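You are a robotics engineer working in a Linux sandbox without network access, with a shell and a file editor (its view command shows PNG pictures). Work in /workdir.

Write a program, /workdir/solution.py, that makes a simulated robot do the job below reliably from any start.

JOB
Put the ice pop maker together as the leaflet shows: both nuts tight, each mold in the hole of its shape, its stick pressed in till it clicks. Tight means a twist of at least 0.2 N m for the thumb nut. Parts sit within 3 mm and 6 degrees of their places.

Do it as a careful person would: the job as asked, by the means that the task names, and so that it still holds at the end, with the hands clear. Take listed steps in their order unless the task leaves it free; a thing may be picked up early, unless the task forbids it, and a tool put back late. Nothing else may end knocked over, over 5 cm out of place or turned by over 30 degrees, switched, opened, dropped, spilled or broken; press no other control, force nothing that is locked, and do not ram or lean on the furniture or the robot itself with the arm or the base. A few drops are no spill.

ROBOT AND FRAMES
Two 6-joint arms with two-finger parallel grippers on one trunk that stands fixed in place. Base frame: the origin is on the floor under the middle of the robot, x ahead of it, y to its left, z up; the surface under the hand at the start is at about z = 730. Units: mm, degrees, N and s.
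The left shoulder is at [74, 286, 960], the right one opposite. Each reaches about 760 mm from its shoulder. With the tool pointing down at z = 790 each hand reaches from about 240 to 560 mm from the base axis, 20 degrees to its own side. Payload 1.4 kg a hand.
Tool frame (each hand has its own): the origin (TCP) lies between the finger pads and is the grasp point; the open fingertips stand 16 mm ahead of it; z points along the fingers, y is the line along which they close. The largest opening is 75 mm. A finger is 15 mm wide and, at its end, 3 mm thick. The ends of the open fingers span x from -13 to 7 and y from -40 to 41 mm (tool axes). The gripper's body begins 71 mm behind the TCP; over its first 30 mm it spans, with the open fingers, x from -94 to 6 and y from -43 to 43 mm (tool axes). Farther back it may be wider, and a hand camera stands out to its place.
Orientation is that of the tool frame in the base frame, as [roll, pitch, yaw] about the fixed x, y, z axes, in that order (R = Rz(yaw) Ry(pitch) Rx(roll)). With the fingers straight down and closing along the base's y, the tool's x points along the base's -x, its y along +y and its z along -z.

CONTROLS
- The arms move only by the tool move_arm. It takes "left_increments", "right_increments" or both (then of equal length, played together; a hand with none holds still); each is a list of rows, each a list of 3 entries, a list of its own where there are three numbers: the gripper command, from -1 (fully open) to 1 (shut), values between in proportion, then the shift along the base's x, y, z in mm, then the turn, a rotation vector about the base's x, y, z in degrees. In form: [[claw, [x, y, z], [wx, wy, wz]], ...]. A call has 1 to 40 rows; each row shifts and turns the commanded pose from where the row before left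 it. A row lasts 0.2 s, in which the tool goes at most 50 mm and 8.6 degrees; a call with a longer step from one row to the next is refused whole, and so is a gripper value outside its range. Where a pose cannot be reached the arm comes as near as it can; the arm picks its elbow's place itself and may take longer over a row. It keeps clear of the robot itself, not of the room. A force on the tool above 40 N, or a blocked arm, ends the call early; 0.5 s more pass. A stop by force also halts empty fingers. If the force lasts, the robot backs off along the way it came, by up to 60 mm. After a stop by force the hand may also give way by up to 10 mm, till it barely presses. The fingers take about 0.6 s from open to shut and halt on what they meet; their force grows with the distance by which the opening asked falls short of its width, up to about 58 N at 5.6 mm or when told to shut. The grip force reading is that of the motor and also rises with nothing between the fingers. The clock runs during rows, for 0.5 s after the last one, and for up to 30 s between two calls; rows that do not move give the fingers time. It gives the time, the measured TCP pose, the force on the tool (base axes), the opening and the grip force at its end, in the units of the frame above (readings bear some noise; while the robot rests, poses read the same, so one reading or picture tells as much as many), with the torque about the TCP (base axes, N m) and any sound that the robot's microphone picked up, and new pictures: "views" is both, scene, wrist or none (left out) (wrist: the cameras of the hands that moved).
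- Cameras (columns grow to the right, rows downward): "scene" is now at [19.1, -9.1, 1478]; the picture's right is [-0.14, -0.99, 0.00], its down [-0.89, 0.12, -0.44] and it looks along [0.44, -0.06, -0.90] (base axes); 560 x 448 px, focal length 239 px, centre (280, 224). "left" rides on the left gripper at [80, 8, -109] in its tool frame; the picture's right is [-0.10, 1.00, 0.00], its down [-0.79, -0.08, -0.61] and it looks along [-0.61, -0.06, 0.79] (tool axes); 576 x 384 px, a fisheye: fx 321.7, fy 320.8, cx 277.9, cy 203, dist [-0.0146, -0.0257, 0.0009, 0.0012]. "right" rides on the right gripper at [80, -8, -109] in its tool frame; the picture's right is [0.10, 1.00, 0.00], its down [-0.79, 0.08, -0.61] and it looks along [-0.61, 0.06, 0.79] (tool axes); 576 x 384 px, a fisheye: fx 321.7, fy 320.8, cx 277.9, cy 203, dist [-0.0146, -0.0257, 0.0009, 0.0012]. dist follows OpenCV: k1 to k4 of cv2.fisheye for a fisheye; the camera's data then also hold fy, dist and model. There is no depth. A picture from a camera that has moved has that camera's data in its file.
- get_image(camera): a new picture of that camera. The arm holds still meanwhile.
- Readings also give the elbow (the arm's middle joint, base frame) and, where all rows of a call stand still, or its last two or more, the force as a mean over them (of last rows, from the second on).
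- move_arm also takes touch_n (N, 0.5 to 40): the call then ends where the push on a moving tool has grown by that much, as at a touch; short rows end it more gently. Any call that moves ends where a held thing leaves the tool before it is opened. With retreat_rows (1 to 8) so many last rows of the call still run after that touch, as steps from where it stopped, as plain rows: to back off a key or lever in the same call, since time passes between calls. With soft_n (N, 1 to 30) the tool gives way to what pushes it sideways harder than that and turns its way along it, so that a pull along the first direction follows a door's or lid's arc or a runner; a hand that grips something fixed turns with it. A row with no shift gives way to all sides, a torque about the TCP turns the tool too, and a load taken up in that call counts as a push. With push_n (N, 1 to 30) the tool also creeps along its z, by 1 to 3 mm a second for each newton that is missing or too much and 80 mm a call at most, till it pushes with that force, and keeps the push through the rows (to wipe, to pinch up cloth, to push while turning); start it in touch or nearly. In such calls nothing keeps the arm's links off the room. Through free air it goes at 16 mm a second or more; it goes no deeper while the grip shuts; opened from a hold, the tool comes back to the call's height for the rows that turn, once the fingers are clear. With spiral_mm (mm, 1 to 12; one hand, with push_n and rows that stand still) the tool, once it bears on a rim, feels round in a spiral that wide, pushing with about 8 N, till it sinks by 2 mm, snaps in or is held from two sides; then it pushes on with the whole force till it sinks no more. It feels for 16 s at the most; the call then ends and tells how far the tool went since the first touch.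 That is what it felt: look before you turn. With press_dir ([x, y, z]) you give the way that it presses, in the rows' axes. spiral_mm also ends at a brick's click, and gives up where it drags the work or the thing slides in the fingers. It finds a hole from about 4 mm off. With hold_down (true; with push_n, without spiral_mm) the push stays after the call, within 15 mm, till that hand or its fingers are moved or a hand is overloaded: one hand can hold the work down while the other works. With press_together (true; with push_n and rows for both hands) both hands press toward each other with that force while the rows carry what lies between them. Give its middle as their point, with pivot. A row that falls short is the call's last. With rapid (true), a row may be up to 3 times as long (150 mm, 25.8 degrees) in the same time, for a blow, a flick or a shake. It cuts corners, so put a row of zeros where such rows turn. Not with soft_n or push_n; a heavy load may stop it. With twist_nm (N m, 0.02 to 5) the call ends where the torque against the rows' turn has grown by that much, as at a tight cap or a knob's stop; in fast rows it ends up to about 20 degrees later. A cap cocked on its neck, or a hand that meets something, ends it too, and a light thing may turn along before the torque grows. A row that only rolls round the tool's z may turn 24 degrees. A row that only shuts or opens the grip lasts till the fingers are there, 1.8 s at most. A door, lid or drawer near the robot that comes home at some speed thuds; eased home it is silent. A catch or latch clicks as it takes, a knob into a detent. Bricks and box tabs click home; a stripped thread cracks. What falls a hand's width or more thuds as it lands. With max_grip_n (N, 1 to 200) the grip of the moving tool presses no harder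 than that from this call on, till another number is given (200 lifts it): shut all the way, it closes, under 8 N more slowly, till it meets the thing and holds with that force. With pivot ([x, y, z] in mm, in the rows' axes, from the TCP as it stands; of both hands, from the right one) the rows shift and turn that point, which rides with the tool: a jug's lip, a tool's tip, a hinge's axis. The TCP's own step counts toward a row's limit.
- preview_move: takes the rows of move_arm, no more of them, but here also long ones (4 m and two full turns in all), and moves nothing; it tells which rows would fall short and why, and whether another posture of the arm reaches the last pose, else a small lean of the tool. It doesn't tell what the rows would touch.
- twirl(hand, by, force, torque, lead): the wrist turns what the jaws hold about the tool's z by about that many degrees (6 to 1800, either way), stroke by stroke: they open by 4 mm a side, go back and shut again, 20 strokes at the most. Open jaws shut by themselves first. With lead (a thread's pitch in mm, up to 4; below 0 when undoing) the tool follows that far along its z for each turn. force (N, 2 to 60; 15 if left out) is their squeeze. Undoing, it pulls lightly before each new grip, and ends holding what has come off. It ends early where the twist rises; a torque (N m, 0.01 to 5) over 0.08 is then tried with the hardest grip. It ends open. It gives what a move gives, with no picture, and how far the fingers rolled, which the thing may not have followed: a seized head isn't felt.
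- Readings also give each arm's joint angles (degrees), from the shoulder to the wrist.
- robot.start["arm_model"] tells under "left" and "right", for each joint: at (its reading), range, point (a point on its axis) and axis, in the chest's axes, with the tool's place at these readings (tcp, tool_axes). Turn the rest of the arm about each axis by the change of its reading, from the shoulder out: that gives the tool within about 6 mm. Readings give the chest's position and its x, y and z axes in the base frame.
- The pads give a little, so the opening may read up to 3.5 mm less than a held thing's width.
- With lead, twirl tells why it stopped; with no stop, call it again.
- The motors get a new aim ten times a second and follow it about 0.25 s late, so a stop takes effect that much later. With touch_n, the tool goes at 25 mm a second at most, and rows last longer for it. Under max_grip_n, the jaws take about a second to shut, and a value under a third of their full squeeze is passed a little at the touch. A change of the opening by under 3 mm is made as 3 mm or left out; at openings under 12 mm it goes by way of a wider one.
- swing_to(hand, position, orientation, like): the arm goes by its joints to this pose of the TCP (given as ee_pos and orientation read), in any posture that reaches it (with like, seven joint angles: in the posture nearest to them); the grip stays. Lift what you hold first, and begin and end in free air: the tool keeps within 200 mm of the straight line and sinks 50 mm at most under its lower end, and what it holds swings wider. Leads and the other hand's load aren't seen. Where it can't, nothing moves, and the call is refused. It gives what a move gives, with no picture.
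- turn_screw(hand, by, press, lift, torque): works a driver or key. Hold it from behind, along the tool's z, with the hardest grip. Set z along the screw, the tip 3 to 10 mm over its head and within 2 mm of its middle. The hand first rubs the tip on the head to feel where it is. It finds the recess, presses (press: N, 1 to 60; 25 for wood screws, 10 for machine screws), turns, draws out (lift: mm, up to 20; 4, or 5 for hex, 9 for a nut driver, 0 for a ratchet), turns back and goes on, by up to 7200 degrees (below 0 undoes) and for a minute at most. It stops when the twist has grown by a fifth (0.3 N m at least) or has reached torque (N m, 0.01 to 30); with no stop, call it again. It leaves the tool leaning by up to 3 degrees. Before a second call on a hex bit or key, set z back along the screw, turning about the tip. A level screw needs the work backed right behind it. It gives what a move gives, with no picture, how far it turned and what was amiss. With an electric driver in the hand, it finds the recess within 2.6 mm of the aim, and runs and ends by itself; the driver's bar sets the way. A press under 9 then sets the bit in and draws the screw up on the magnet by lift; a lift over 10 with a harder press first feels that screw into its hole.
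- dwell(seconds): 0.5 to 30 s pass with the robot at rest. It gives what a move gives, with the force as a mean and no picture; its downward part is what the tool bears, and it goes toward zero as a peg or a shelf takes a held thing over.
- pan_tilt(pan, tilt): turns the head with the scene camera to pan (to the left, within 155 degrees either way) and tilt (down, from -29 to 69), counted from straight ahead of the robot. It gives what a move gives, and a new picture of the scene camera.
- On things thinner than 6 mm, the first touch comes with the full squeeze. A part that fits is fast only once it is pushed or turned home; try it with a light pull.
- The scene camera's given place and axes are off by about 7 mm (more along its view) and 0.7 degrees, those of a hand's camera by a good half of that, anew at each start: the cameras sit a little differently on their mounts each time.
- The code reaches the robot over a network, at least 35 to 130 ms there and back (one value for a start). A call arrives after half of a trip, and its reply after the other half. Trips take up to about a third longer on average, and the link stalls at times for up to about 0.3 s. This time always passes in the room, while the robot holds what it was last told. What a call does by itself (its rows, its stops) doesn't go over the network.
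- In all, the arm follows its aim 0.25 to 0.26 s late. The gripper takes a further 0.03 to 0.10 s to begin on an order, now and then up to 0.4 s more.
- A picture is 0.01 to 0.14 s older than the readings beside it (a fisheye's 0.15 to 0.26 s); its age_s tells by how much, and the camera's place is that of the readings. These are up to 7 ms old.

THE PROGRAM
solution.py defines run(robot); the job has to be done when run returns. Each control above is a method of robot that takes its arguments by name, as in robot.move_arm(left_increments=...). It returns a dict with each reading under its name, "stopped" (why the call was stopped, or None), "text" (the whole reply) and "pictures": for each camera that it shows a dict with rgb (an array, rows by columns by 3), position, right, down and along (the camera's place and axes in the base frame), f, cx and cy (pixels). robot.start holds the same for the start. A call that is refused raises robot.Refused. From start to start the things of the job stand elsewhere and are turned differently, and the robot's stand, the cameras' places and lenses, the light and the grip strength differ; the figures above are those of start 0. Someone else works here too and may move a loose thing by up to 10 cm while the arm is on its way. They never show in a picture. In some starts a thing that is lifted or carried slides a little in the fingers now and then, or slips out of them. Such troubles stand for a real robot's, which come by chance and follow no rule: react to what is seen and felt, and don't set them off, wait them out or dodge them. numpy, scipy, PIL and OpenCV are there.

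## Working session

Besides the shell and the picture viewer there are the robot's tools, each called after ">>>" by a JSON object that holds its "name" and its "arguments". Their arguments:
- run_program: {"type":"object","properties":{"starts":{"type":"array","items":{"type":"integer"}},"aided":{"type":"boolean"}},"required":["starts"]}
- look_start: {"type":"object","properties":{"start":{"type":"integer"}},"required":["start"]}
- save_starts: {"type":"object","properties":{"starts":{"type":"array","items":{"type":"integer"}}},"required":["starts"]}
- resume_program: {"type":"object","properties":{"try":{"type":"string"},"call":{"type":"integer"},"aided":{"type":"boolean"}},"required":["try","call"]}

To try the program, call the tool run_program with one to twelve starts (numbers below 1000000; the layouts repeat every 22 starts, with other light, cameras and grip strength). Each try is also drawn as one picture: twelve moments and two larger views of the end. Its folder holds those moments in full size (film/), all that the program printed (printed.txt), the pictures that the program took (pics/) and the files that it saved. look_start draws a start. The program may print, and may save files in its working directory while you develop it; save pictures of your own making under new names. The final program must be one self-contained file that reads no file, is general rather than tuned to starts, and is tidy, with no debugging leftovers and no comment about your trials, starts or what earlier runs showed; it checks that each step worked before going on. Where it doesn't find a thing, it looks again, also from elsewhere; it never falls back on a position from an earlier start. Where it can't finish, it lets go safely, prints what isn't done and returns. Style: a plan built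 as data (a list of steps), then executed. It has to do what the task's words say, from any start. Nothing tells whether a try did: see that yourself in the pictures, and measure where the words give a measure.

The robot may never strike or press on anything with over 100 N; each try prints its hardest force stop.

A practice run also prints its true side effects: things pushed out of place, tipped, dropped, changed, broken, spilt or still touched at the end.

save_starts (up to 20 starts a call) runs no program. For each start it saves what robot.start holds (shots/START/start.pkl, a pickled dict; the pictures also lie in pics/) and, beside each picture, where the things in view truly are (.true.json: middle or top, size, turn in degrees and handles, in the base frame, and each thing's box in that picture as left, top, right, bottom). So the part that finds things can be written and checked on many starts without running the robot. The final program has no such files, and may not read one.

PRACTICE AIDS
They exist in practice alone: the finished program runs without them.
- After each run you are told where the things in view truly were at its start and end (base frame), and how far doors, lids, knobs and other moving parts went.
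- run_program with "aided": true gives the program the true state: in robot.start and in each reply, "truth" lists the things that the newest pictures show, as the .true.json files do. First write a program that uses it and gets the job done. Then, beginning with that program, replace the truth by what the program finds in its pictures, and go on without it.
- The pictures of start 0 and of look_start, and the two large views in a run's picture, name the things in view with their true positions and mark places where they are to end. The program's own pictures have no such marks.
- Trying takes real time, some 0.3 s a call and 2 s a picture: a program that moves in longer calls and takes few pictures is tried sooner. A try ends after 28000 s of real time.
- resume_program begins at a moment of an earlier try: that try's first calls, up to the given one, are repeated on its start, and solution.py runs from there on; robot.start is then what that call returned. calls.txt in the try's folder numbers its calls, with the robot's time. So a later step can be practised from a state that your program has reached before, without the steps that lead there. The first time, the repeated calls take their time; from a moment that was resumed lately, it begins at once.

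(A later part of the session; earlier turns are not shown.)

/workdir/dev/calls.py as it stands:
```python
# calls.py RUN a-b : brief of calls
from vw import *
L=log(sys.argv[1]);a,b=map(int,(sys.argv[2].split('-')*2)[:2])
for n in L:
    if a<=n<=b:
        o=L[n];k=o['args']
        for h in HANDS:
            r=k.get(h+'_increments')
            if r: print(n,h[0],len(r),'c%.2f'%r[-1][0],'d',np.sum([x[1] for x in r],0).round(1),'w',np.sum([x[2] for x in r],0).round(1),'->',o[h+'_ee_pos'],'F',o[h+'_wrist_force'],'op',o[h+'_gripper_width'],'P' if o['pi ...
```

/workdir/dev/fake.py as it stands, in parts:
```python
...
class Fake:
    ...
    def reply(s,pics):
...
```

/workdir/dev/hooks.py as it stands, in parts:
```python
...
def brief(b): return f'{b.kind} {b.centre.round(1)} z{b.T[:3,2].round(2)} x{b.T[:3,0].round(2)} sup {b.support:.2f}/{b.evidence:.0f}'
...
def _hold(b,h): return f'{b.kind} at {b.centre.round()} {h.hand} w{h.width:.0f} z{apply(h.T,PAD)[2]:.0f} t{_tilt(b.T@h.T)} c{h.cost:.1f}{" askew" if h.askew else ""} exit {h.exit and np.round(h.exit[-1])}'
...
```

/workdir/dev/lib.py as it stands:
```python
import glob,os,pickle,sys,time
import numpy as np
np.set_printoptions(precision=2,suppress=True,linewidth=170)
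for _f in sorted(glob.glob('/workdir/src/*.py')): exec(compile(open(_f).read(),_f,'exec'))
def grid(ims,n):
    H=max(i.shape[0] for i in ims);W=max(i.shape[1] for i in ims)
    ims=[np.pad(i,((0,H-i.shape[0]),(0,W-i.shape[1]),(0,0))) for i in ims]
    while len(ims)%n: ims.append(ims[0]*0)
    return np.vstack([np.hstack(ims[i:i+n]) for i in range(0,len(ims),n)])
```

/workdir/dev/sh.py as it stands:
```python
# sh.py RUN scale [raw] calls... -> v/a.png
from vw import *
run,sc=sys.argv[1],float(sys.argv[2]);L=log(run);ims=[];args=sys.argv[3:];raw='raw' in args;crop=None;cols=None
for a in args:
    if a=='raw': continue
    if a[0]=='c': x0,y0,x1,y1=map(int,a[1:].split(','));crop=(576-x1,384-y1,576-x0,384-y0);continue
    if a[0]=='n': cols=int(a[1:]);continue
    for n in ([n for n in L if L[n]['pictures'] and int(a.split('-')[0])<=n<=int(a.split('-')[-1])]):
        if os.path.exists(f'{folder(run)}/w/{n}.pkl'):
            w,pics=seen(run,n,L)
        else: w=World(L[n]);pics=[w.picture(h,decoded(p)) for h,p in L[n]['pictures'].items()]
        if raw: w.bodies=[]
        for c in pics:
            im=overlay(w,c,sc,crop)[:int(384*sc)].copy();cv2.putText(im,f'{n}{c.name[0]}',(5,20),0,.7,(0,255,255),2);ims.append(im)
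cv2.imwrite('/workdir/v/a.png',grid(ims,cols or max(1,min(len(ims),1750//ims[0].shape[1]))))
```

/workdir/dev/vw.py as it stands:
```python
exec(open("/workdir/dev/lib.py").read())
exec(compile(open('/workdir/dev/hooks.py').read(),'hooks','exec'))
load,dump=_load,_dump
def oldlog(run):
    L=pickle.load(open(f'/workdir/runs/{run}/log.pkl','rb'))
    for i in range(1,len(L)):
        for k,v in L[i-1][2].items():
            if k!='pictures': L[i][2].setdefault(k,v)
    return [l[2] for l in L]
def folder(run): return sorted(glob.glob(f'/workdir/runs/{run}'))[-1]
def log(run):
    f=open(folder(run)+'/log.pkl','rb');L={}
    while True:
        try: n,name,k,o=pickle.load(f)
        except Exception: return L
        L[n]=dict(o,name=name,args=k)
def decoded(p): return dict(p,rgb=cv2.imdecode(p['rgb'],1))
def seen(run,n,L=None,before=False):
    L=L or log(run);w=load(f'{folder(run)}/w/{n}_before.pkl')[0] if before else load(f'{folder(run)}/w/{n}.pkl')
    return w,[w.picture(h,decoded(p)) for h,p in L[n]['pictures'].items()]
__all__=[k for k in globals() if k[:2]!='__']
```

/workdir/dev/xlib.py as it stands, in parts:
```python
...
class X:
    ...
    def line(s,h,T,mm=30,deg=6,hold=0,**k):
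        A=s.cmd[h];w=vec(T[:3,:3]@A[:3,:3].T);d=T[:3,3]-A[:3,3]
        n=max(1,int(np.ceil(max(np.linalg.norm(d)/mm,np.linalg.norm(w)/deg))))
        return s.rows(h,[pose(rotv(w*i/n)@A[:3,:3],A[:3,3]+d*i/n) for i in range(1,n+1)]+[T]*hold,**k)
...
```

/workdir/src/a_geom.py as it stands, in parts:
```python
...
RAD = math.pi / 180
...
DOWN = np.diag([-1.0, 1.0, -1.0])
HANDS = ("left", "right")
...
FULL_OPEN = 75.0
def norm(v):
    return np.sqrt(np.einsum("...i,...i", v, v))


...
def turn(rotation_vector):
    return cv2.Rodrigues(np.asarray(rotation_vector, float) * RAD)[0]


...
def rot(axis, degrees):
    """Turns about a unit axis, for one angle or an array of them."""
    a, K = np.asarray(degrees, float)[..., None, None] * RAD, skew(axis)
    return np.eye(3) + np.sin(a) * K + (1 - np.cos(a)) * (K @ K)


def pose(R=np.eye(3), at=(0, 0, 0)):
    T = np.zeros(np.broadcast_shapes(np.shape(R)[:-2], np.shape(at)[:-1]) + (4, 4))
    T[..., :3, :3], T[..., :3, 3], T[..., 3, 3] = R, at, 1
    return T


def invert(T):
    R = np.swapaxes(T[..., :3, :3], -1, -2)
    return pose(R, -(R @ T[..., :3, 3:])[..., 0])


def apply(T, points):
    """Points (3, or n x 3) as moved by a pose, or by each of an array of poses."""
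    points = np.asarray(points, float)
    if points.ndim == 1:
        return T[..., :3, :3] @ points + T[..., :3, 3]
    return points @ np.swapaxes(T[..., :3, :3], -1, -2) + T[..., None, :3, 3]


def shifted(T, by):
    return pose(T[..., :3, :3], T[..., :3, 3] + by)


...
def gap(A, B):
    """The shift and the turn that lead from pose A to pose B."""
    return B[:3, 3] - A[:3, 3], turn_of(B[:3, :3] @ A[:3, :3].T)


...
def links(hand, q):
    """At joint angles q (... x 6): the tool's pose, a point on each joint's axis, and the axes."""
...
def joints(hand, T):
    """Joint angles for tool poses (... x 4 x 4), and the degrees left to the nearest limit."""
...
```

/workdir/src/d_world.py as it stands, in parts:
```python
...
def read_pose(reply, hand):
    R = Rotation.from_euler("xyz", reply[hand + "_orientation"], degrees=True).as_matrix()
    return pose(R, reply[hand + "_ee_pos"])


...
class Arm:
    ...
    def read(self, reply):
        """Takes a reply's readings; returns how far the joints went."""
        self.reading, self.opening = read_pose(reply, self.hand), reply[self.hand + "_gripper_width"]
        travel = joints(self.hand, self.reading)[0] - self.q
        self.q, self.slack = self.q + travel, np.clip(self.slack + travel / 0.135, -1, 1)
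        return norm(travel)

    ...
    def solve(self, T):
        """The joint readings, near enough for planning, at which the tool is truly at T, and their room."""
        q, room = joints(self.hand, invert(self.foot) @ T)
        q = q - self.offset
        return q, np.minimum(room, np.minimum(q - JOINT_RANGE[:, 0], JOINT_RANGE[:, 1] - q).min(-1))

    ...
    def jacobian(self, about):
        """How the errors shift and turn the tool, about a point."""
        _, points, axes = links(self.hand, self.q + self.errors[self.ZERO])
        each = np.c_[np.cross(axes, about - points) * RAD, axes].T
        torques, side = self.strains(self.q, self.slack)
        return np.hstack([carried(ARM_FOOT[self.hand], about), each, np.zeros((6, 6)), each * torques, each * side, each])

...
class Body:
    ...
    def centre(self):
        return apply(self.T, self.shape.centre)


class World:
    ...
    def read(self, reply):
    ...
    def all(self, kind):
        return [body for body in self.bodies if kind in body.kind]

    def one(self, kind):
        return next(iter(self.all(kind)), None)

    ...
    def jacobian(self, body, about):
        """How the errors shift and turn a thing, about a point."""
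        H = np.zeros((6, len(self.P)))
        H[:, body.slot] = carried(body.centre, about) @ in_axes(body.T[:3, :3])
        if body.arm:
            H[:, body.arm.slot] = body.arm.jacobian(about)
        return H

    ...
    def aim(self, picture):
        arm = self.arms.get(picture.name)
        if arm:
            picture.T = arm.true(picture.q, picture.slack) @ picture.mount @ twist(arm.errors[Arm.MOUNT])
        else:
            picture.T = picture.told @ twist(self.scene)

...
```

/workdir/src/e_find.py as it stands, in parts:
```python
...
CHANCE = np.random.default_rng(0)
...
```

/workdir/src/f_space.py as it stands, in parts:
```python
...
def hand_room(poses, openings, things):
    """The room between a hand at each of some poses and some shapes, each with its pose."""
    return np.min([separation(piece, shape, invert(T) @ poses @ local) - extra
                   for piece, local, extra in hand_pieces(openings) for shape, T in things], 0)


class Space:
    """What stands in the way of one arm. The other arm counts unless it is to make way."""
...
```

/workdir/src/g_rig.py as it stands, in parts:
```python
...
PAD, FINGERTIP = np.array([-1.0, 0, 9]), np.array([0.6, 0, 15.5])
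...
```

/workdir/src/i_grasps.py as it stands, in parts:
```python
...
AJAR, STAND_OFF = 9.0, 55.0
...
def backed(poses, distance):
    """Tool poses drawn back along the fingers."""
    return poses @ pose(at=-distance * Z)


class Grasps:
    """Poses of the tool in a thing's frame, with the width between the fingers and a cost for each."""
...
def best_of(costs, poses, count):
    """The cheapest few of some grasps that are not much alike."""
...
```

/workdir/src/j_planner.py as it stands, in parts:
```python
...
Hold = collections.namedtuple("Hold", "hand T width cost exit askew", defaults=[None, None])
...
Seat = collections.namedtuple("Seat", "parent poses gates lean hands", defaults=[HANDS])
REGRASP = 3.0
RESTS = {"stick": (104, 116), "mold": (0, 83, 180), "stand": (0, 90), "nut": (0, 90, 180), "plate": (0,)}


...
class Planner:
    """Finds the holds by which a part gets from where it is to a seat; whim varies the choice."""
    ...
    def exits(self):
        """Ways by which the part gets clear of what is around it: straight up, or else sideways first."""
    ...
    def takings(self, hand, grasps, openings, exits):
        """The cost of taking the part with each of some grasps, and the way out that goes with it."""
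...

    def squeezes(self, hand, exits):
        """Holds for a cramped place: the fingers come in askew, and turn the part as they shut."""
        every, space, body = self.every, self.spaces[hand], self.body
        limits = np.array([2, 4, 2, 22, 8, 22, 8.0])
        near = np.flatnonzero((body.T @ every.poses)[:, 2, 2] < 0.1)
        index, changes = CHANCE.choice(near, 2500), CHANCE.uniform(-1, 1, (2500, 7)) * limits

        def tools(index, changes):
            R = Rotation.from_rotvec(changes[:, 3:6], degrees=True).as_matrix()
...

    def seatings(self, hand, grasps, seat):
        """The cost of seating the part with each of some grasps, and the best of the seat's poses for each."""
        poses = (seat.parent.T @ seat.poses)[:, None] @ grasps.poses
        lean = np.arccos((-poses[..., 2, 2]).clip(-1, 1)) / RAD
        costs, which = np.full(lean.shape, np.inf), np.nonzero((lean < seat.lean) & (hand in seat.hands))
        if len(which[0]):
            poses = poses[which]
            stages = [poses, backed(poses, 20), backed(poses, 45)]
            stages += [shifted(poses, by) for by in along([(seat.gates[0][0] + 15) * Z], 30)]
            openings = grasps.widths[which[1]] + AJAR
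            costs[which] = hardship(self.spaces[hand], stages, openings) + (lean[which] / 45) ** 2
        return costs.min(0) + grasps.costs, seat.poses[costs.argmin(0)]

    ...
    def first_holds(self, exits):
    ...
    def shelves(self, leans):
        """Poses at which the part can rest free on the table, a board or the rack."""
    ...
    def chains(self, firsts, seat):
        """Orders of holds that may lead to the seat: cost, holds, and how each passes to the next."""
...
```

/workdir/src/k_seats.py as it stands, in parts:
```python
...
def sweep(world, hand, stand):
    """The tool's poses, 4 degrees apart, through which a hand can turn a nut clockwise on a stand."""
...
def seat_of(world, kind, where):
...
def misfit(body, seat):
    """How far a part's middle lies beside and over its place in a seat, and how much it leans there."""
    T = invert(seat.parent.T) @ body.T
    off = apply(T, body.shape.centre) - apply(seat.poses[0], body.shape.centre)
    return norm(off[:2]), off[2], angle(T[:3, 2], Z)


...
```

View /workdir/v/a.png

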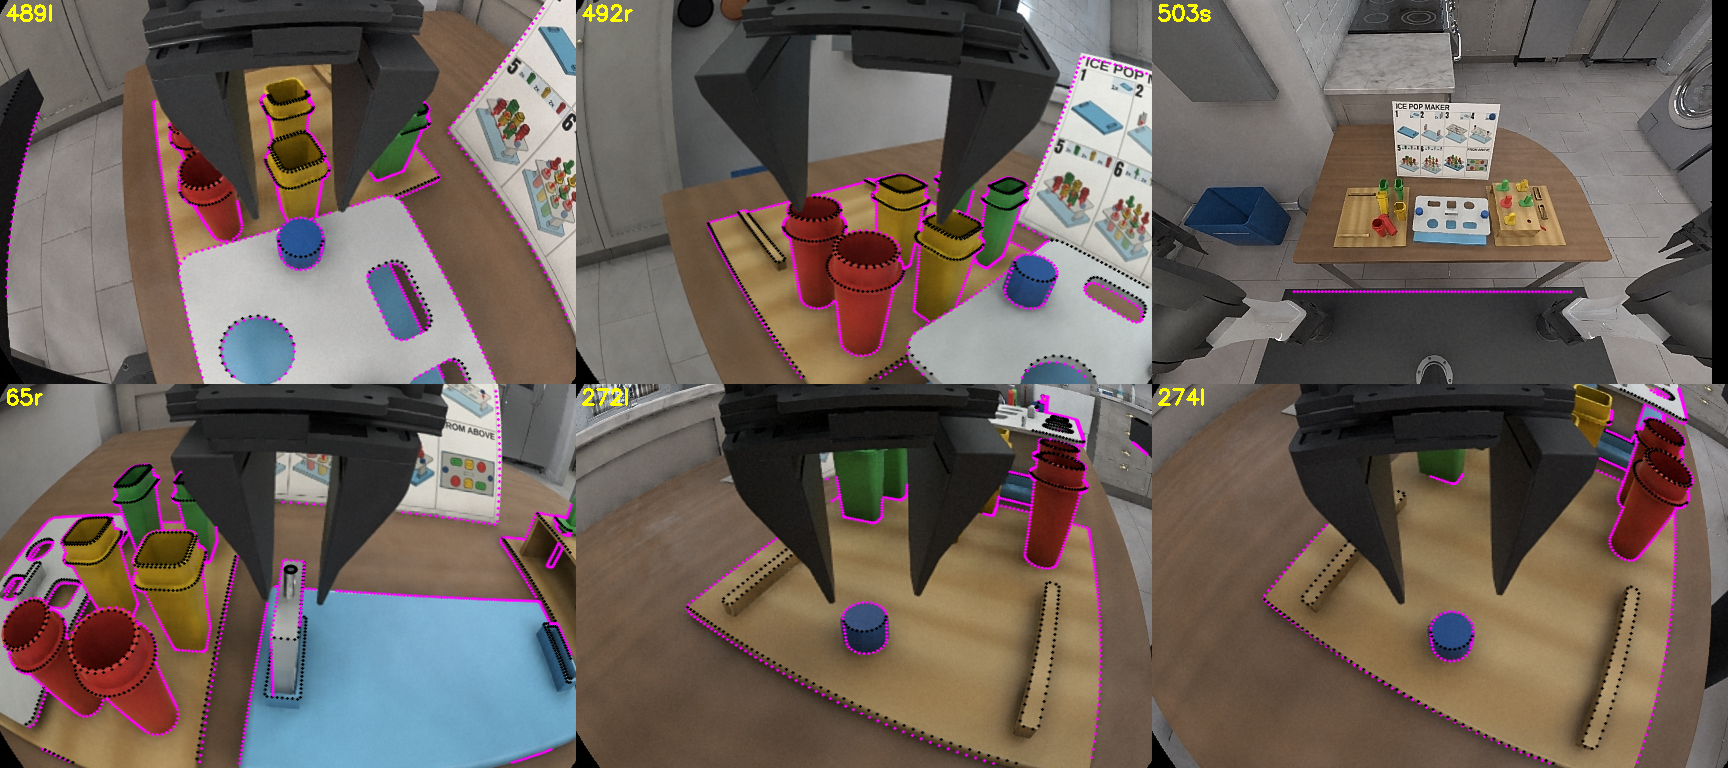

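```bash
cd /workdir/dev && cat > t40.py <<'E'
from vw import *
run='020_start9';L=log(run)
def rel(n0,n1,kind,near,true=None):
    w=load(f'{folder(run)}/w/{n0}.pkl');b=min(w.all(kind),key=lambda b:norm(b.centre[:2]-near));h=list(L[n0]['pictures'])[0]
    cur=dict(L[n0])
    for n in range(n0+1,n1+1):
        cur.update(L[n]);w.read(cur);a=w.arms[h]
        T=invert(pose(at=b.T[:3,3]))@a.T
        print(n,'pad',apply(T,PAD),'z',T[:3,2],'y',T[:3,1],'op',a.opening,'q',a.q.round())
    print(brief(b))
    H=w.jacobian(b,b.centre);H[:,a.slot]-=a.jacobian(b.centre);print('sd',np.sqrt(np.diag(H@w.P@H.T)))
rel(492,498,'round mold',(400,138))
rel(520,526,'round mold',(400,200))
E
python3 t40.py; python3 calls.py 020_start9 518-521
```

```text
493 pad [-11.49 -12.13 115.02] z [ 0.36  0.35 -0.87] y [-0.71  0.71 -0.  ] op 63.0 q [53. 44. 73. 32. 93.  5.]
494 pad [ -9.14  -8.5  108.95] z [ 0.36  0.35 -0.87] y [-0.7   0.71 -0.  ] op 63.0 q [53. 45. 72. 32. 93.  5.]
495 pad [-1.88  0.52 88.77] z [ 0.36  0.35 -0.86] y [-0.7   0.71  0.  ] op 63.0 q [53. 49. 69. 30. 93.  5.]
496 pad [ 1.75  0.83 86.45] z [ 0.35  0.35 -0.87] y [-0.7   0.71  0.  ] op 63.0 q [53. 50. 68. 31. 92.  5.]
497 pad [ 1.2  -0.21 84.66] z [ 0.35  0.35 -0.87] y [-0.7   0.71  0.  ] op 63.0 q [53. 50. 69. 30. 92.  5.]
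498 pad [ 0.72 -1.13 84.57] z [ 0.35  0.35 -0.87] y [-0.7   0.71  0.  ] op 0.0 q [53. 50. 69. 30. 92.  5.]
round mold [402.7 138.4 783. ] z[-0. -0.  1.] x[0.71 0.7  0.  ] sup 0.72/132
sd [0.5  0.52 0.46 0.2  0.2  2.26]
521 pad [-22.5  -13.86 108.19] z [ 0.57  0.41 -0.71] y [-0.59  0.81 -0.01] op 62.6 q [ 61.  45.  79.  13. 106.  16.]
522 pad [-14.01 -10.31 105.3 ] z [ 0.57  0.42 -0.71] y [-0.59  0.81  0.01] op 62.6 q [ 60.  47.  77.  12. 105.  16.]
523 pad [-2.05  0.14 87.36] z [ 0.57  0.42 -0.7 ] y [-0.59  0.81  0.01] op 62.6 q [ 59.  52.  72.  12. 105.  15.]
524 pad [ 0.97  0.68 86.94] z [ 0.57  0.42 -0.71] y [-0.59  0.81  0.  ] op 62.6 q [ 59.  52.  71.  13. 105.  15.]
525 pad [ 1.67  0.18 87.64] z [ 0.57  0.42 -0.7 ] y [-0.59  0.81 -0.  ] op 62.6 q [ 59.  52.  71.  12. 105.  15.]
526 pad [ 1.47 -0.93 85.96] z [ 0.57  0.41 -0.71] y [-0.59  0.81 -0.  ] op 38.8 q [ 59.  52.  71.  12. 105.  15.]
round mold [403.1 200.8 782.6] z[-0. -0.  1.] x[-0.91  0.4   0.  ] sup 0.72/128
sd [0.59 0.56 0.5  0.21 0.21 1.99]
518 l 17 c0.02 d [-261.5  291.9  145.3] w [-5.3  2.6 99.4] -> [185.5, 501.4, 1059.3] F [1.4, -0.2, -1.3] op 36.8   
519 r 34 c-0.68 d [ 174.7  678.  -185.2] w [ -4.  -25.1  97.2] -> [363.4, 176.1, 880.0] F [1.7, 2.4, 0.6] op 62.6   
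520 r 1 c-0.68 d [0. 0. 0.] w [0. 0. 0.] -> [363.2, 176.3, 879.4] F [-0.5, -0.1, 0.0] op 62.6 P  
521 r 4 c-0.68 d [ 12.6  10.3 -19.5] w [ 0.5  0.6 -0.5] -> [371.6, 186.3, 858.5] F [-0.8, -1.0, 1.2] op 62.6   
```

```bash
cd /workdir/dev && cat > t41.py <<'E'
from vw import *
def series(run):
    L=log(run);aim={h:read_pose(L[0],h) for h in HANDS};out={h:[] for h in HANDS};cur=dict(L[0])
    for n in sorted(L):
        o=L[n];cur.update(o)
        for h in HANDS:
            r=o['args'].get(h+'_increments')
            if not r: continue
            qs=[]
            for c,d,w in r: aim[h]=pose(turn(w)@aim[h][:3,:3],aim[h][:3,3]+d);qs.append(joints(h,aim[h])[0])
            if o.get('stopped') or any('out of reach' in k for k in o): aim[h]=read_pose(cur,h)
            out[h].append((n,joints(h,aim[h])[0],joints(h,read_pose(cur,h))[0],len(r),cur[h+'_wrist_force']))
    return out
if __name__=='__main__':
    S=series('020_start9')['right']
    for a,b in zip(S,S[1:]):
        if 51<b[0]<62 or 490<b[0]<498 or 518<b[0]<527: print(b[0],b[3],'daim',(b[1]-a[1]).round(2),'dq',(b[2]-a[2]).round(2),'lag',(b[1]-b[2]).round(2))
E
python3 t41.py
```

```text
52 29 daim [ 62.08  21.33 -42.09  25.92  13.42  64.28] dq [ 62.08  21.7  -43.05  26.75  13.19  64.45] lag [ 0.14 -0.99  0.64 -0.7   0.46  0.09]
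53 1 daim [0. 0. 0. 0. 0. 0.] dq [ 0.03 -0.43  0.52 -0.23 -0.    0.01] lag [ 0.11 -0.56  0.12 -0.48  0.46  0.09]
54 3 daim [-0.24  0.89 -0.24 -0.56  0.81  2.26] dq [-0.09  0.18  0.1  -0.85  0.92  2.06] lag [-0.04  0.14 -0.22 -0.19  0.35  0.28]
55 2 daim [-0.26  0.7  -0.34  0.29 -0.28  0.19] dq [-0.1   0.38  0.05 -0.02  0.12  0.35] lag [-0.2   0.47 -0.6   0.12 -0.05  0.11]
56 2 daim [-0.17  0.33 -0.39  0.31 -0.4  -0.24] dq [-0.16  0.74 -1.29  0.81 -0.17 -0.11] lag [-0.21  0.05  0.3  -0.38 -0.28 -0.01]
57 2 daim [-0.01 -0.42  0.91 -0.51 -0.23 -0.13] dq [ 0.06 -0.08  0.27 -0.18  0.01  0.06] lag [-0.28 -0.28  0.94 -0.71 -0.52 -0.2 ]
58 2 daim [-0.01 -0.33  0.62 -0.32 -0.24 -0.19] dq [-0.2   0.07  0.37 -0.33 -0.6  -0.18] lag [-0.08 -0.68  1.19 -0.7  -0.16 -0.22]
59 2 daim [ 0.43 -0.41  0.27 -0.    0.49 -0.01] dq [ 0.32 -0.77  1.41 -1.    0.07 -0.03] lag [ 0.02 -0.32  0.05  0.29  0.26 -0.19]
60 5 daim [ 0.    0.18  2.38 -2.56  0.    0.  ] dq [-0.04 -0.09  1.06 -1.37  0.03 -0.29] lag [ 0.06 -0.06  1.37 -0.9   0.23  0.1 ]
61 7 daim [ 0.    0.61  2.75 -3.36  0.    0.  ] dq [ 0.04 -0.2   2.78 -2.76 -0.06 -0.77] lag [ 0.02  0.75  1.33 -1.5   0.29  0.87]
491 31 daim [111.63  48.02 -17.43 -48.08   2.72   5.71] dq [110.52  47.23 -17.03 -48.16   2.58   5.21] lag [ 0.41  0.41 -0.54  0.25  0.08  1.09]
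492 1 daim [0. 0. 0. 0. 0. 0.] dq [ 0.13  0.08 -0.04 -0.04  0.02  0.03] lag [ 0.27  0.34 -0.5   0.28  0.07  1.06]
493 3 daim [ 0.07  4.09 -2.33 -1.7  -0.48  0.66] dq [ 0.09  4.   -2.28 -1.55 -0.36  0.26] lag [ 0.25  0.42 -0.54  0.14 -0.05  1.47]
494 2 daim [-0.23  1.1  -0.62 -0.6  -0.12  0.36] dq [-0.04  1.32 -0.88 -0.53  0.1   0.48] lag [ 0.06  0.2  -0.28  0.07 -0.27  1.35]
495 7 daim [-0.52  4.45 -2.88 -1.62 -0.31 -0.36] dq [-0.31  4.09 -2.6  -1.6  -0.2  -0.19] lag [-0.15  0.56 -0.56  0.06 -0.37  1.18]
496 2 daim [-0.2   0.36 -0.27 -0.03 -0.09 -0.18] dq [-0.37  0.95 -1.27  0.49 -0.3  -0.13] lag [ 0.02 -0.03  0.44 -0.46 -0.16  1.13]
497 2 daim [ 0.46 -0.59  1.   -0.52  0.43 -0.05] dq [ 0.23 -0.08  0.53 -0.35  0.06  0.12] lag [ 0.25 -0.55  0.91 -0.63  0.21  0.96]
519 34 daim [119.38  48.48 -10.   -68.4   16.5   16.76] dq [118.47  47.4   -9.47 -68.1   16.01  16.16] lag [ 0.31  0.45 -0.12  0.07  0.05  1.18]
520 1 daim [0. 0. 0. 0. 0. 0.] dq [ 0.03  0.06  0.03 -0.09  0.02  0.02] lag [ 0.27  0.38 -0.16  0.16  0.03  1.16]
521 4 daim [-0.86  4.86 -3.89 -1.05 -0.83  0.31] dq [-0.35  4.71 -3.46 -0.89 -0.25  0.34] lag [-0.24  0.53 -0.59  0.   -0.55  1.12]
522 2 daim [-0.7   1.37 -1.6  -0.24 -0.7  -0.27] dq [-0.85  1.48 -1.73 -0.38 -1.04 -0.14] lag [-0.08  0.42 -0.46  0.14 -0.21  0.99]
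523 7 daim [-0.66  5.37 -5.56  0.15 -0.2  -0.77] dq [-0.55  4.97 -4.8  -0.38 -0.37 -0.64] lag [-0.2   0.82 -1.22  0.67 -0.04  0.86]
524 2 daim [-0.12  0.38 -0.7   0.48  0.24 -0.15] dq [-0.2   0.65 -1.19  0.67  0.1  -0.03] lag [-0.12  0.55 -0.73  0.48  0.1   0.74]
525 2 daim [ 0.28 -0.28  0.51 -0.2   0.15 -0.12] dq [ 0.13 -0.13  0.18 -0.2   0.25 -0.23] lag [ 0.03  0.4  -0.4   0.47  0.    0.86]
526 2 daim [0. 0. 0. 0. 0. 0.] dq [ 0.01  0.07  0.14  0.03  0.11 -0.07] lag [ 0.03  0.33 -0.54  0.45 -0.1   0.92]
```

```bash
cd /workdir/dev && cat > t42.py <<'E'
from t41 import *
from vw import *
im=np.full((900,1500,3),255,np.uint8)
for r,(run,h) in enumerate((('020_start9','right'),('020_start9','left'),('020_start0','right'))):
    S=series(run)[h]
    for j in range(5):
        x0,y0=150+300*j,150+300*r
        cv2.line(im,(x0-145,y0),(x0+145,y0),(0,0,0));cv2.line(im,(x0,y0-145),(x0,y0+145),(0,0,0))
        for t in range(-4,5): cv2.line(im,(x0+35*t,y0-3),(x0+35*t,y0+3),(0,0,0));cv2.line(im,(x0-3,y0+70*t//2),(x0+3,y0+70*t//2),(0,0,0))
        for a,b in zip(S,S[1:]):
            if abs(b[4][2])>2.5 or abs(a[4][2])>2.5: continue
            x=(b[1]-a[2])[j];y=(b[1]-b[2])[j];d=(b[1]-a[1])
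            col=(0,160,0) if abs(d).max()<1e-6 else (255,0,0) if b[3]<=2 else (0,0,255)
            x=np.sign(x)*min(abs(x),3+min((abs(x)-3)/20,1)) if abs(x)>3 else x
            cv2.circle(im,(int(x0+35*x),int(y0-70*np.clip(y,-2,2))),2,col,-1)
cv2.imwrite('/workdir/v/a.png',im)
E
python3 t42.py
```

```text
(no output)
```

View /workdir/v/a.png

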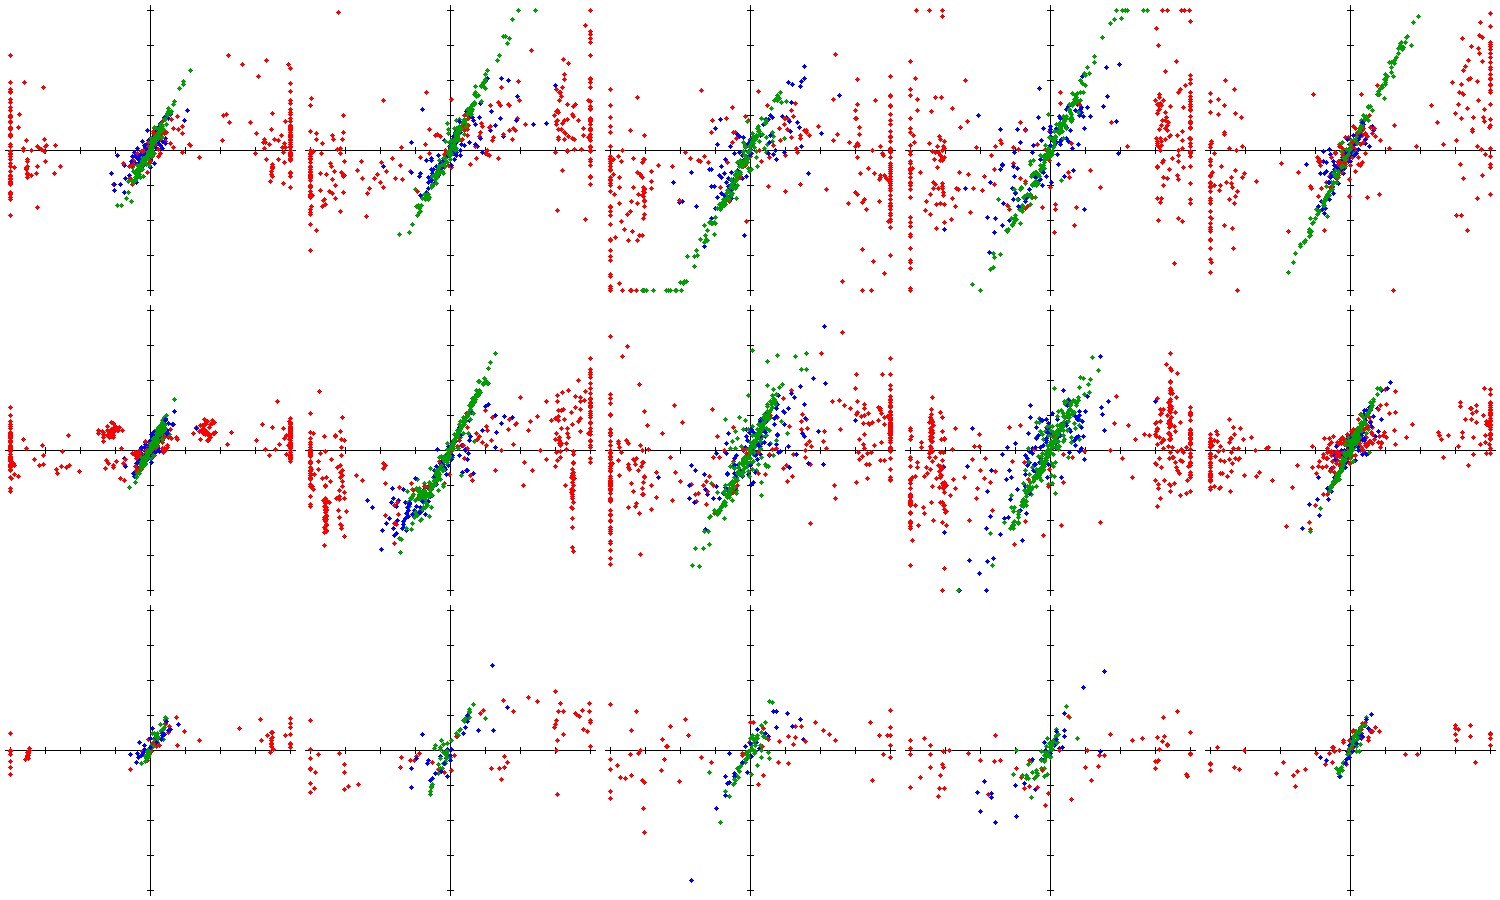

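```bash
cd /workdir/dev && cat > t43.py <<'E'
from t41 import *
from vw import *
rows=[]
for run,h in (('020_start9','right'),('020_start9','left'),('020_start0','right'),('020_start0','left')):
    S=series(run)[h];L=log(run)
    for a,b in zip(S,S[1:]):
        d=b[1]-a[1];r=L[b[0]]['args'][h+'_increments']
        if abs(b[4][2])>2 or abs(a[4][2])>2 or abs(d).max()<1e-6 or abs(d).max()>12 or norm(np.array(r[-1][1]))>0 or L[b[0]]['args'].get('twist_nm') or 160<b[0]<232 and h=='right' or 320<b[0]<489: continue
        T,pts,ax=links(h,a[2]);J=np.cross(ax,T[:3,3]-pts).T*RAD
        rows.append((d,a[1]-a[2],b[1]-b[2],J))
D,L0,L1,J=map(np.array,zip(*rows));print(len(D))
size=norm((J@D[...,None])[...,0]);small=size<6
def rms(E,t):
    e=(J@E[...,None])[...,0];print(t,'small',np.sqrt((e[small]**2).mean(0)),'large',np.sqrt((e[~small]**2).mean(0)),'median',np.median(norm(e[small])).round(2),np.median(norm(e[~small])).round(2))
rms(L1-L0,'same')
for s in (.15,.4,1):
    E=np.zeros_like(D);C=[]
    for j in range(6):
        m=1-np.exp(-abs(D[:,j])/s)
        A=np.c_[L0[:,j],L0[:,j]*m,np.sign(D[:,j])*m,m];c=np.linalg.lstsq(A,L1[:,j],rcond=None)[0];E[:,j]=L1[:,j]-A@c;C.append(c)
    rms(E,s);print(np.array(C).T)
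for s in (.4,):
    A=np.hstack([L0,np.tanh(D/s),L0*np.tanh(abs(D)/s),np.ones((len(D),1))]);C=np.linalg.lstsq(A,L1,rcond=None)[0];rms(L1-A@C,'full');print(C)
E
python3 t43.py
```

```text
304
same small [1.03 0.71 1.76] large [1.48 1.11 3.62] median 1.66 2.52
0.15 small [1.23 0.74 1.57] large [1.5  0.89 1.97] median 1.68 1.77
[[ 0.89  0.96  0.6   0.52  0.83  0.96]
 [-0.29 -0.43 -0.19  0.27  0.01 -0.07]
 [ 0.12  0.28  0.22  0.2   0.15  0.13]
 [ 0.02 -0.09 -0.04  0.05  0.01  0.04]]
0.4 small [1.15 0.71 1.35] large [1.48 0.85 1.86] median 1.35 1.68
[[ 0.84  0.9   0.58  0.73  0.72  0.93]
 [-0.31 -0.46 -0.21  0.06  0.2  -0.04]
 [ 0.18  0.37  0.27  0.26  0.23  0.18]
 [ 0.02 -0.13 -0.06  0.08  0.03  0.05]]
1 small [1.07 0.68 1.33] large [1.45 0.87 1.93] median 1.39 1.76
[[ 0.81  0.82  0.62  0.76  0.69  0.91]
 [-0.36 -0.44 -0.34  0.02  0.31 -0.01]
 [ 0.27  0.45  0.35  0.32  0.39  0.25]
 [ 0.03 -0.15 -0.08  0.12  0.05  0.07]]
full small [0.91 0.57 1.29] large [1.14 0.8  1.86] median 1.26 1.61
[[ 0.82  0.03 -0.38  0.48 -0.09  0.09]
 [-0.01  1.   -0.19  0.35  0.03 -0.03]
 [ 0.03  0.1   0.44  0.59 -0.05  0.03]
 [ 0.04  0.02 -0.04  0.89  0.05  0.1 ]
 [-0.    0.12 -0.2   0.14  0.84 -0.06]
 [ 0.04  0.1   0.   -0.02 -0.02  0.89]
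 [ 0.17  0.01  0.01 -0.07  0.04 -0.01]
 [-0.02  0.32 -0.04 -0.04 -0.02 -0.03]
 [-0.01 -0.02  0.22 -0.06 -0.02 -0.01]
 [-0.02 -0.02 -0.08  0.2  -0.01 -0.01]
 [ 0.02 -0.02  0.06  0.02  0.21 -0.02]
 [-0.02  0.04 -0.05  0.04 -0.02  0.18]
 [-0.38  0.09  0.16 -0.14 -0.28 -0.37]
 [ 0.01 -0.53  0.14 -0.14 -0.05  0.02]
 [-0.03 -0.13 -0.01 -0.22 -0.   -0.05]
 [ 0.01 -0.08  0.21 -0.17 -0.09 -0.08]
 [-0.12 -0.15  0.33 -0.54 -0.12  0.12]
 [-0.01 -0.18  0.01  0.02  0.13 -0.01]
 [ 0.02 -0.11 -0.02  0.03  0.01  0.05]]
```

```bash
cd /workdir/dev && cat > t44.py <<'E'
from vw import *
run='020_start9';L=log(run)
for n in (53,65,68):
  for before in (1,0):
    if not os.path.exists(f'{folder(run)}/w/{n}.pkl'): continue
    w,p=seen(run,n,L,before);b=min(w.all('stand'),key=lambda b:-b.centre[1]);seat=seat_of(w,'stand','left');print(n,before,brief(b),np.round(misfit(b,seat),1),brief(w.one('base')))
job=load(folder('020_start0')+'/w/job199.pkl');w=job.world
seat=seat_of(w,'nut','left');print(seat.hands,[len(sweep(w,h,seat.parent)) for h in HANDS],seat.parent.T[:3,3])
nut=[b for b in w.all('nut') if not b.home][0];print(brief(nut))
P=Planner(w,nut);ex=list(P.exits());print(ex)
fs=P.first_holds(ex)
for h in fs: print(_hold(nut,h) if 0 else (h.hand,round(h.cost,1),(nut.T@h.T)[:3,2].round(2),apply(h.T,PAD).round(),bool(h.askew)))
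ch=sorted(P.chains(fs,seat),key=lambda c:c[0]);print(len(ch),[(round(c[0],1),c[2]) for c in ch[:10]])
print(len(P.shelves((0,))))
for hand in HANDS: print(hand,np.sort(P.seatings(hand,P.every,seat)[0])[:5])
E
python3 t44.py
```

```text
53 1 stand [442.2  49.2 819.8] z[0.02 0.   1.  ] x[ 0.07  1.   -0.01] sup 0.82/67 [ 2.9 25.1  1. ] base [436.  -66.8 748.3] z[0.01 0.   1.  ] x[ 0.07  1.   -0.  ] sup 0.00/0
53 0 stand [441.   50.5 819.2] z[ 0.02 -0.    1.  ] x[0.03 1.   0.  ] sup 0.82/67 [ 3.7 24.6  0.5] base [436.2 -66.8 748.1] z[ 0.01 -0.    1.  ] x[0.07 1.   0.  ] sup 0.78/170
65 1 stand [445.4  50.9 796.4] z[ 0.   -0.01  1.  ] x[0.05 1.   0.01] sup 0.82/67 [0.9 1.9 0.6] base [436.2 -66.8 748.1] z[ 0.01 -0.    1.  ] x[0.07 1.   0.  ] sup 0.78/170
65 0 stand [441.6  50.5 796. ] z[ 0.02 -0.01  1.  ] x[0.06 1.   0.01] sup 0.80/82 [3.1 1.5 0.7] base [436.6 -66.9 748. ] z[ 0.01 -0.    1.  ] x[ 0.07  1.   -0.  ] sup 0.81/214
['left'] [56, 5] [438.12  62.06 749.73]
nut [ 246.7 -297.   747.7] z[0.   0.03 1.  ] x[-0.94 -0.33  0.01] sup 0.00/0
[(0.0, [array([ 0.,  0., 75.])])]
0 []
617
left [0.29 0.29 0.29 0.29 0.29]
right [inf inf inf inf inf]
```

```bash
cd /workdir/dev && cat > t45.py <<'E'
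from vw import *
job=load(folder('020_start0')+'/w/job199.pkl');w=job.world
nut=[b for b in w.all('nut') if not b.home][0];print(brief(w.one('rack')),brief(w.one('platform')))
P=Planner(w,nut);ev=P.every;sp=P.spaces['right'];poses=nut.T@ev.poses
q,sl=sp.arm.solve(poses);ok=sl>4;print(len(poses),ok.sum())
room=sp.room(poses[ok],ev.widths[ok]+AJAR)
for i in np.argsort(-room)[:10]:
    T=poses[ok][i];o=ev.widths[ok][i]+AJAR
    per={b.kind:round(float(hand_room(T[None],np.array([o]),[(b.shape,b.T)])[0]),1) for b in w.bodies if b is not nut}
    print(room[i].round(1),T[:3,2].round(2),T[:3,1].round(2),q[ok][i].round(),{k:v for k,v in per.items() if v<10},[round(float(sp.arm.solve(shifted(T,z*Z))[1])) for z in (25,50,75)],[round(float(sp.room([shifted(T,z*Z)],25)[0])) for z in (25,50,75)])
E
python3 t45.py
```

```text
rack [ 339.3 -362.1  765.5] z[-0.  0.  1.] x[1. 0. 0.] sup 0.69/50 platform [ 40.5   0.  825.8] z[0.01 0.   1.  ] x[ 1.   -0.   -0.01] sup 0.00/0
864 148
-3.3 [-0.   -0.03 -1.  ] [-0.76  0.65 -0.02] [  7.  13. 152.  11.  89. -40.] {'platform': 0.5, 'rack': -3.3} [9, 12, 15] [-4, -2, 12]
-3.8 [-0.   -0.03 -1.  ] [ 0.94  0.33 -0.01] [-15.  11. 154.  11.  89.  58.] {'rack': -3.8} [7, 10, 13] [-4, -1, 12]
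-3.9 [-0.   -0.03 -1.  ] [-0.76  0.65 -0.02] [  7.  12. 151.  13.  89. -40.] {'platform': 0.4, 'rack': -3.9} [10, 12, 15] [-4, -2, 16]
-3.9 [-0.   -0.03 -1.  ] [-0.33  0.94 -0.02] [  2.  14. 149.  14.  89. -15.] {'platform': -2.7, 'rack': -3.9} [12, 15, 18] [-3, -2, -2]
-3.9 [-0.   -0.03 -1.  ] [-0.33  0.94 -0.02] [  2.  13. 149.  15.  89. -15.] {'platform': 0.3, 'rack': -3.9} [13, 15, 18] [-3, -2, -2]
-3.9 [-0.   -0.03 -1.  ] [ 0.18  0.98 -0.03] [ -4.  14. 148.  14.  89.   9.] {'platform': -3.9, 'rack': -3.7} [13, 15, 18] [-2, -2, 7]
-4.3 [-0.   -0.03 -1.  ] [ 0.18  0.98 -0.03] [ -4.  13. 148.  15.  89.   9.] {'platform': -0.9, 'rack': -4.3} [13, 15, 18] [-2, 0, 7]
-4.4 [-0.   -0.03 -1.  ] [-0.76  0.65 -0.02] [  7.  11. 151.  14.  89. -40.] {'platform': 1.6, 'rack': -4.4} [10, 13, 16] [-4, -1, 19]
-5.0 [-0.   -0.03 -1.  ] [ 0.94  0.33 -0.01] [-15.  10. 154.  12.  89.  58.] {'rack': -5.0} [8, 10, 13] [-4, -2, 16]
-5.6 [-0.   -0.03 -1.  ] [ 0.65  0.76 -0.02] [-10.  13. 150.  13.  89.  33.] {'platform': -4.0, 'rack': -5.6} [11, 13, 16] [-4, -3, 16]
```

```bash
cd /workdir && python3 - <<'E'
p='src/j_planner.py';s=open(p).read()
old=s[s.index("    def squeezes("):s.index("    def seatings(")]
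new='''    def askew(self, index, changes):
        """Grasps that are shifted and turned about the pads, and opened wider, by shares of ASKEW."""
        every, changes = self.every[index], changes * ASKEW
        R = Rotation.from_rotvec(changes[:, 3:6], degrees=True).as_matrix()
        poses = every.poses @ pose(R, PAD + changes[:, :3] - R @ PAD)
        openings = np.minimum(every.widths + 13 + changes[:, 6], FULL_OPEN)
        return Grasps(poses, every.widths, every.costs + 1 + norm(changes[:, 3:6:2]) / 15), openings

    def squeezes(self, hand, exits):
        """Holds for a cramped place: the fingers come in askew, and turn the part as they shut."""
        space, body = self.spaces[hand], self.body
        itself = [(body.shape, np.eye(4))]
        index = np.repeat(np.flatnonzero(space.arm.solve(body.T @ self.every.poses)[1] > -12), 12)
        changes = CHANCE.uniform(-1, 1, (len(index), 7))
        for kept, scale in ((120, 0.5), (60, 0.4), (40, 0.3), (30, 0.25), (20, 0.2), (20, 0.12), (12, 0.08), (12, 0)):
            if not len(index):
                return []
            grasps, openings = self.askew(index, changes)
            room = np.minimum(space.arm.solve(body.T @ grasps.poses)[1] - 3, 5)
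            for distance in (0, 18, STAND_OFF):
                i = np.flatnonzero(room > -12)
                if len(i):
                    poses = backed(grasps.poses[i], distance)
                    room[i] = np.min([room[i], hand_room(poses, openings[i], itself) - 0.5,
                                      space.room(body.T @ poses, openings[i])], 0)
            best = np.argsort(grasps.costs / 2 - room)
            best = best[np.sort(np.unique(index[best], return_index=True)[1])][:kept]
            best = np.repeat(best[room[best] > (-12 if scale else 1)], 16 if scale else 1)
            steps = CHANCE.normal(size=(len(best), 7)) * scale * (np.arange(len(best)) % 16 > 0)[:, None]
            index, changes = index[best], np.clip(changes[best] + steps, -1, 1)
        if not len(index):
            return []
        grasps, openings = self.askew(index, changes)
        costs, ways = self.takings(hand, grasps, openings, exits)
        square = self.every[index]
        return [Hold(hand, square.poses[i], square.widths[i], costs[i], ways[i], (grasps.poses[i], openings[i]))
                for i in best_of(costs, grasps.poses, 6)]

'''
s=s.replace(old,new).replace("REGRASP = 3.0\n","REGRASP = 3.0\nASKEW = np.array([2, 4, 2, 22, 8, 22, 8.0])\n");open(p,'w').write(s)
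E
cd dev; cat > t45.py <<'E'
from vw import *
for run,n in (('020_start0',199),('020_start9',233)):
    job=load(folder(run)+f'/w/job{n}.pkl');w=job.world
    nut=[b for b in w.all('nut') if not b.home][0]
    for k in range(2):
        t=time.time();P=Planner(w,nut);ex=list(P.exits());sp=P.spaces['right']
        for h in P.squeezes('right',ex)[:3]:
            T=nut.T@h.askew[0];o=h.askew[1]
            per={b.kind:round(float(hand_room(T[None],np.array([o]),[(b.shape,b.T)])[0]),1) for b in w.bodies}
            print(round(h.cost,1),T[:3,2].round(2),T[:3,1].round(2),sp.arm.solve(T)[0].round(),round(o),{k:v for k,v in per.items() if v<10},np.concatenate(gap(h.T,h.askew[0])).round())
        print(time.time()-t)
print([(j['range']) for j in job.reply.get('arm_model',pickle.load(open('/workdir/shots/0/start.pkl','rb'))['arm_model'])['right']['joints']])
E
python3 t45.py
```

```text
9.481373310089111
8.675699949264526
11.24944281578064
5.2 [ 0.55 -0.18 -0.81] [ 0.13  0.98 -0.14] [ 15.  17. 151. -19. 107.  12.] 45 {'rack': 3.2, 'nut': 6.4} [ 1. -6. -0. 13.  2.  3.]
6.9 [ 0.6  -0.27 -0.75] [ 0.09  0.96 -0.28] [ 19.  19. 152. -24. 116.   8.] 39 {'rack': 2.3, 'plate': 2.8, 'nut': 3.0} [ -1.  -1.   2.  15. -12.   3.]
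11.287465333938599Traceback (most recent call last):
  File "/workdir/dev/t45.py", line 12, in <module>
    print([(j['range']) for j in job.reply.get('arm_model',pickle.load(open('/workdir/shots/0/start.pkl','rb'))['arm_model'])['right']['joints']])
                                 ~~~~~~~~~~~~~~~~~~~~~~~~~~~~~~~~~~~~~~~~~~~~~~~~~~~~~~~~~~~~~~~~~~~~~~~~~~~~~~~~~~~~~~~~~~~~~~~~~~~~~^^^^^^^^^^
KeyError: 'joints'
```

```bash
cd /workdir/dev && cat > t45.py <<'E'
from vw import *
m=pickle.load(open('/workdir/shots/0/start.pkl','rb'))['arm_model']['right'];print({k:(v if k=='range' else '') for k,v in m.items()} if 'range' in m else m)
job=load(folder('020_start0')+f'/w/job199.pkl');w=job.world
nut=[b for b in w.all('nut') if not b.home][0]
from scipy.optimize import differential_evolution
for hand in ('right',):
  sp=Space(w,hand,[nut],alone=True)
  def mk(x):
    x=np.atleast_2d(x);R=rot(Z,x[:,0])@rot(Y,x[:,1])@rot(X,x[:,2])@DOWN
    return pose(R,nut.T[:3,3]+x[:,3,None]*Z+R[:,:,1]*x[:,4,None]-R@PAD),x[:,5]
  def parts(x):
    T,o=mk(x);return np.array([sp.arm.solve(T)[1]-3,*[np.minimum(sp.room(backed(T,d),o),hand_room(backed(T,d),o,[(nut.shape,nut.T)])) for d in (0,20,45)]])
  for lo in (-180,-90,0,90):
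    r=differential_evolution(lambda x:-parts(x.T).min(0),[(lo,lo+90),(-70,70),(-22,22),(9,17),(-4,4),(29,45)],vectorized=True,updating='deferred',maxiter=25,popsize=20,polish=False)
    T,o=mk(r.x);print(r.x.round(),parts(r.x).ravel(),sp.arm.solve(T)[0].round(),{b.kind:round(float(hand_room(T,o,[(b.shape,b.T)])[0]),1) for b in w.bodies if hand_room(T,o,[(b.shape,b.T)])[0]<8})
E
python3 t45.py; python3 sh.py 020_start0 1 28-34 134
```

```text
{'at': '', 'range': [[-148.0, 173.0], [-88.0, 118.0], [0.0, 0.0], [2.0, 175.0], [-88.0, 88.0], [2.0, 178.0], [-118.0, 118.0]], 'point': '', 'axis': '', 'slides': '', 'tcp': '', 'tool_axes': ''}
[-91. -12.  -5.  11.  -2.  40.] [ 2.54 -0.97 -1.03 -0.78] [[ -5.   8. 154.  18. 100.  89.]] {'rack': -1.0, 'nut': 4.5}
[-88.   3.  -2.  16.  -2.  43.] [ 3.16 -1.16 -1.01 -1.19] [[-20.  10. 153.  16.  86.  70.]] {'rack': -1.2, 'nut': 7.1}
[ 85. -22.   6.  16.   3.  39.] [ 4.9  -1.05 -1.11 -0.43] [[-12.  10. 152.  23.  67. -97.]] {'rack': -1.0, 'nut': 3.5}
[101. -12.   5.  12.   3.  44.] [ 3.31 -1.09 -1.06 -0.53] [[  -1.    9.  153.   21.   77. -101.]] {'rack': -1.1, 'nut': 5.9}
```

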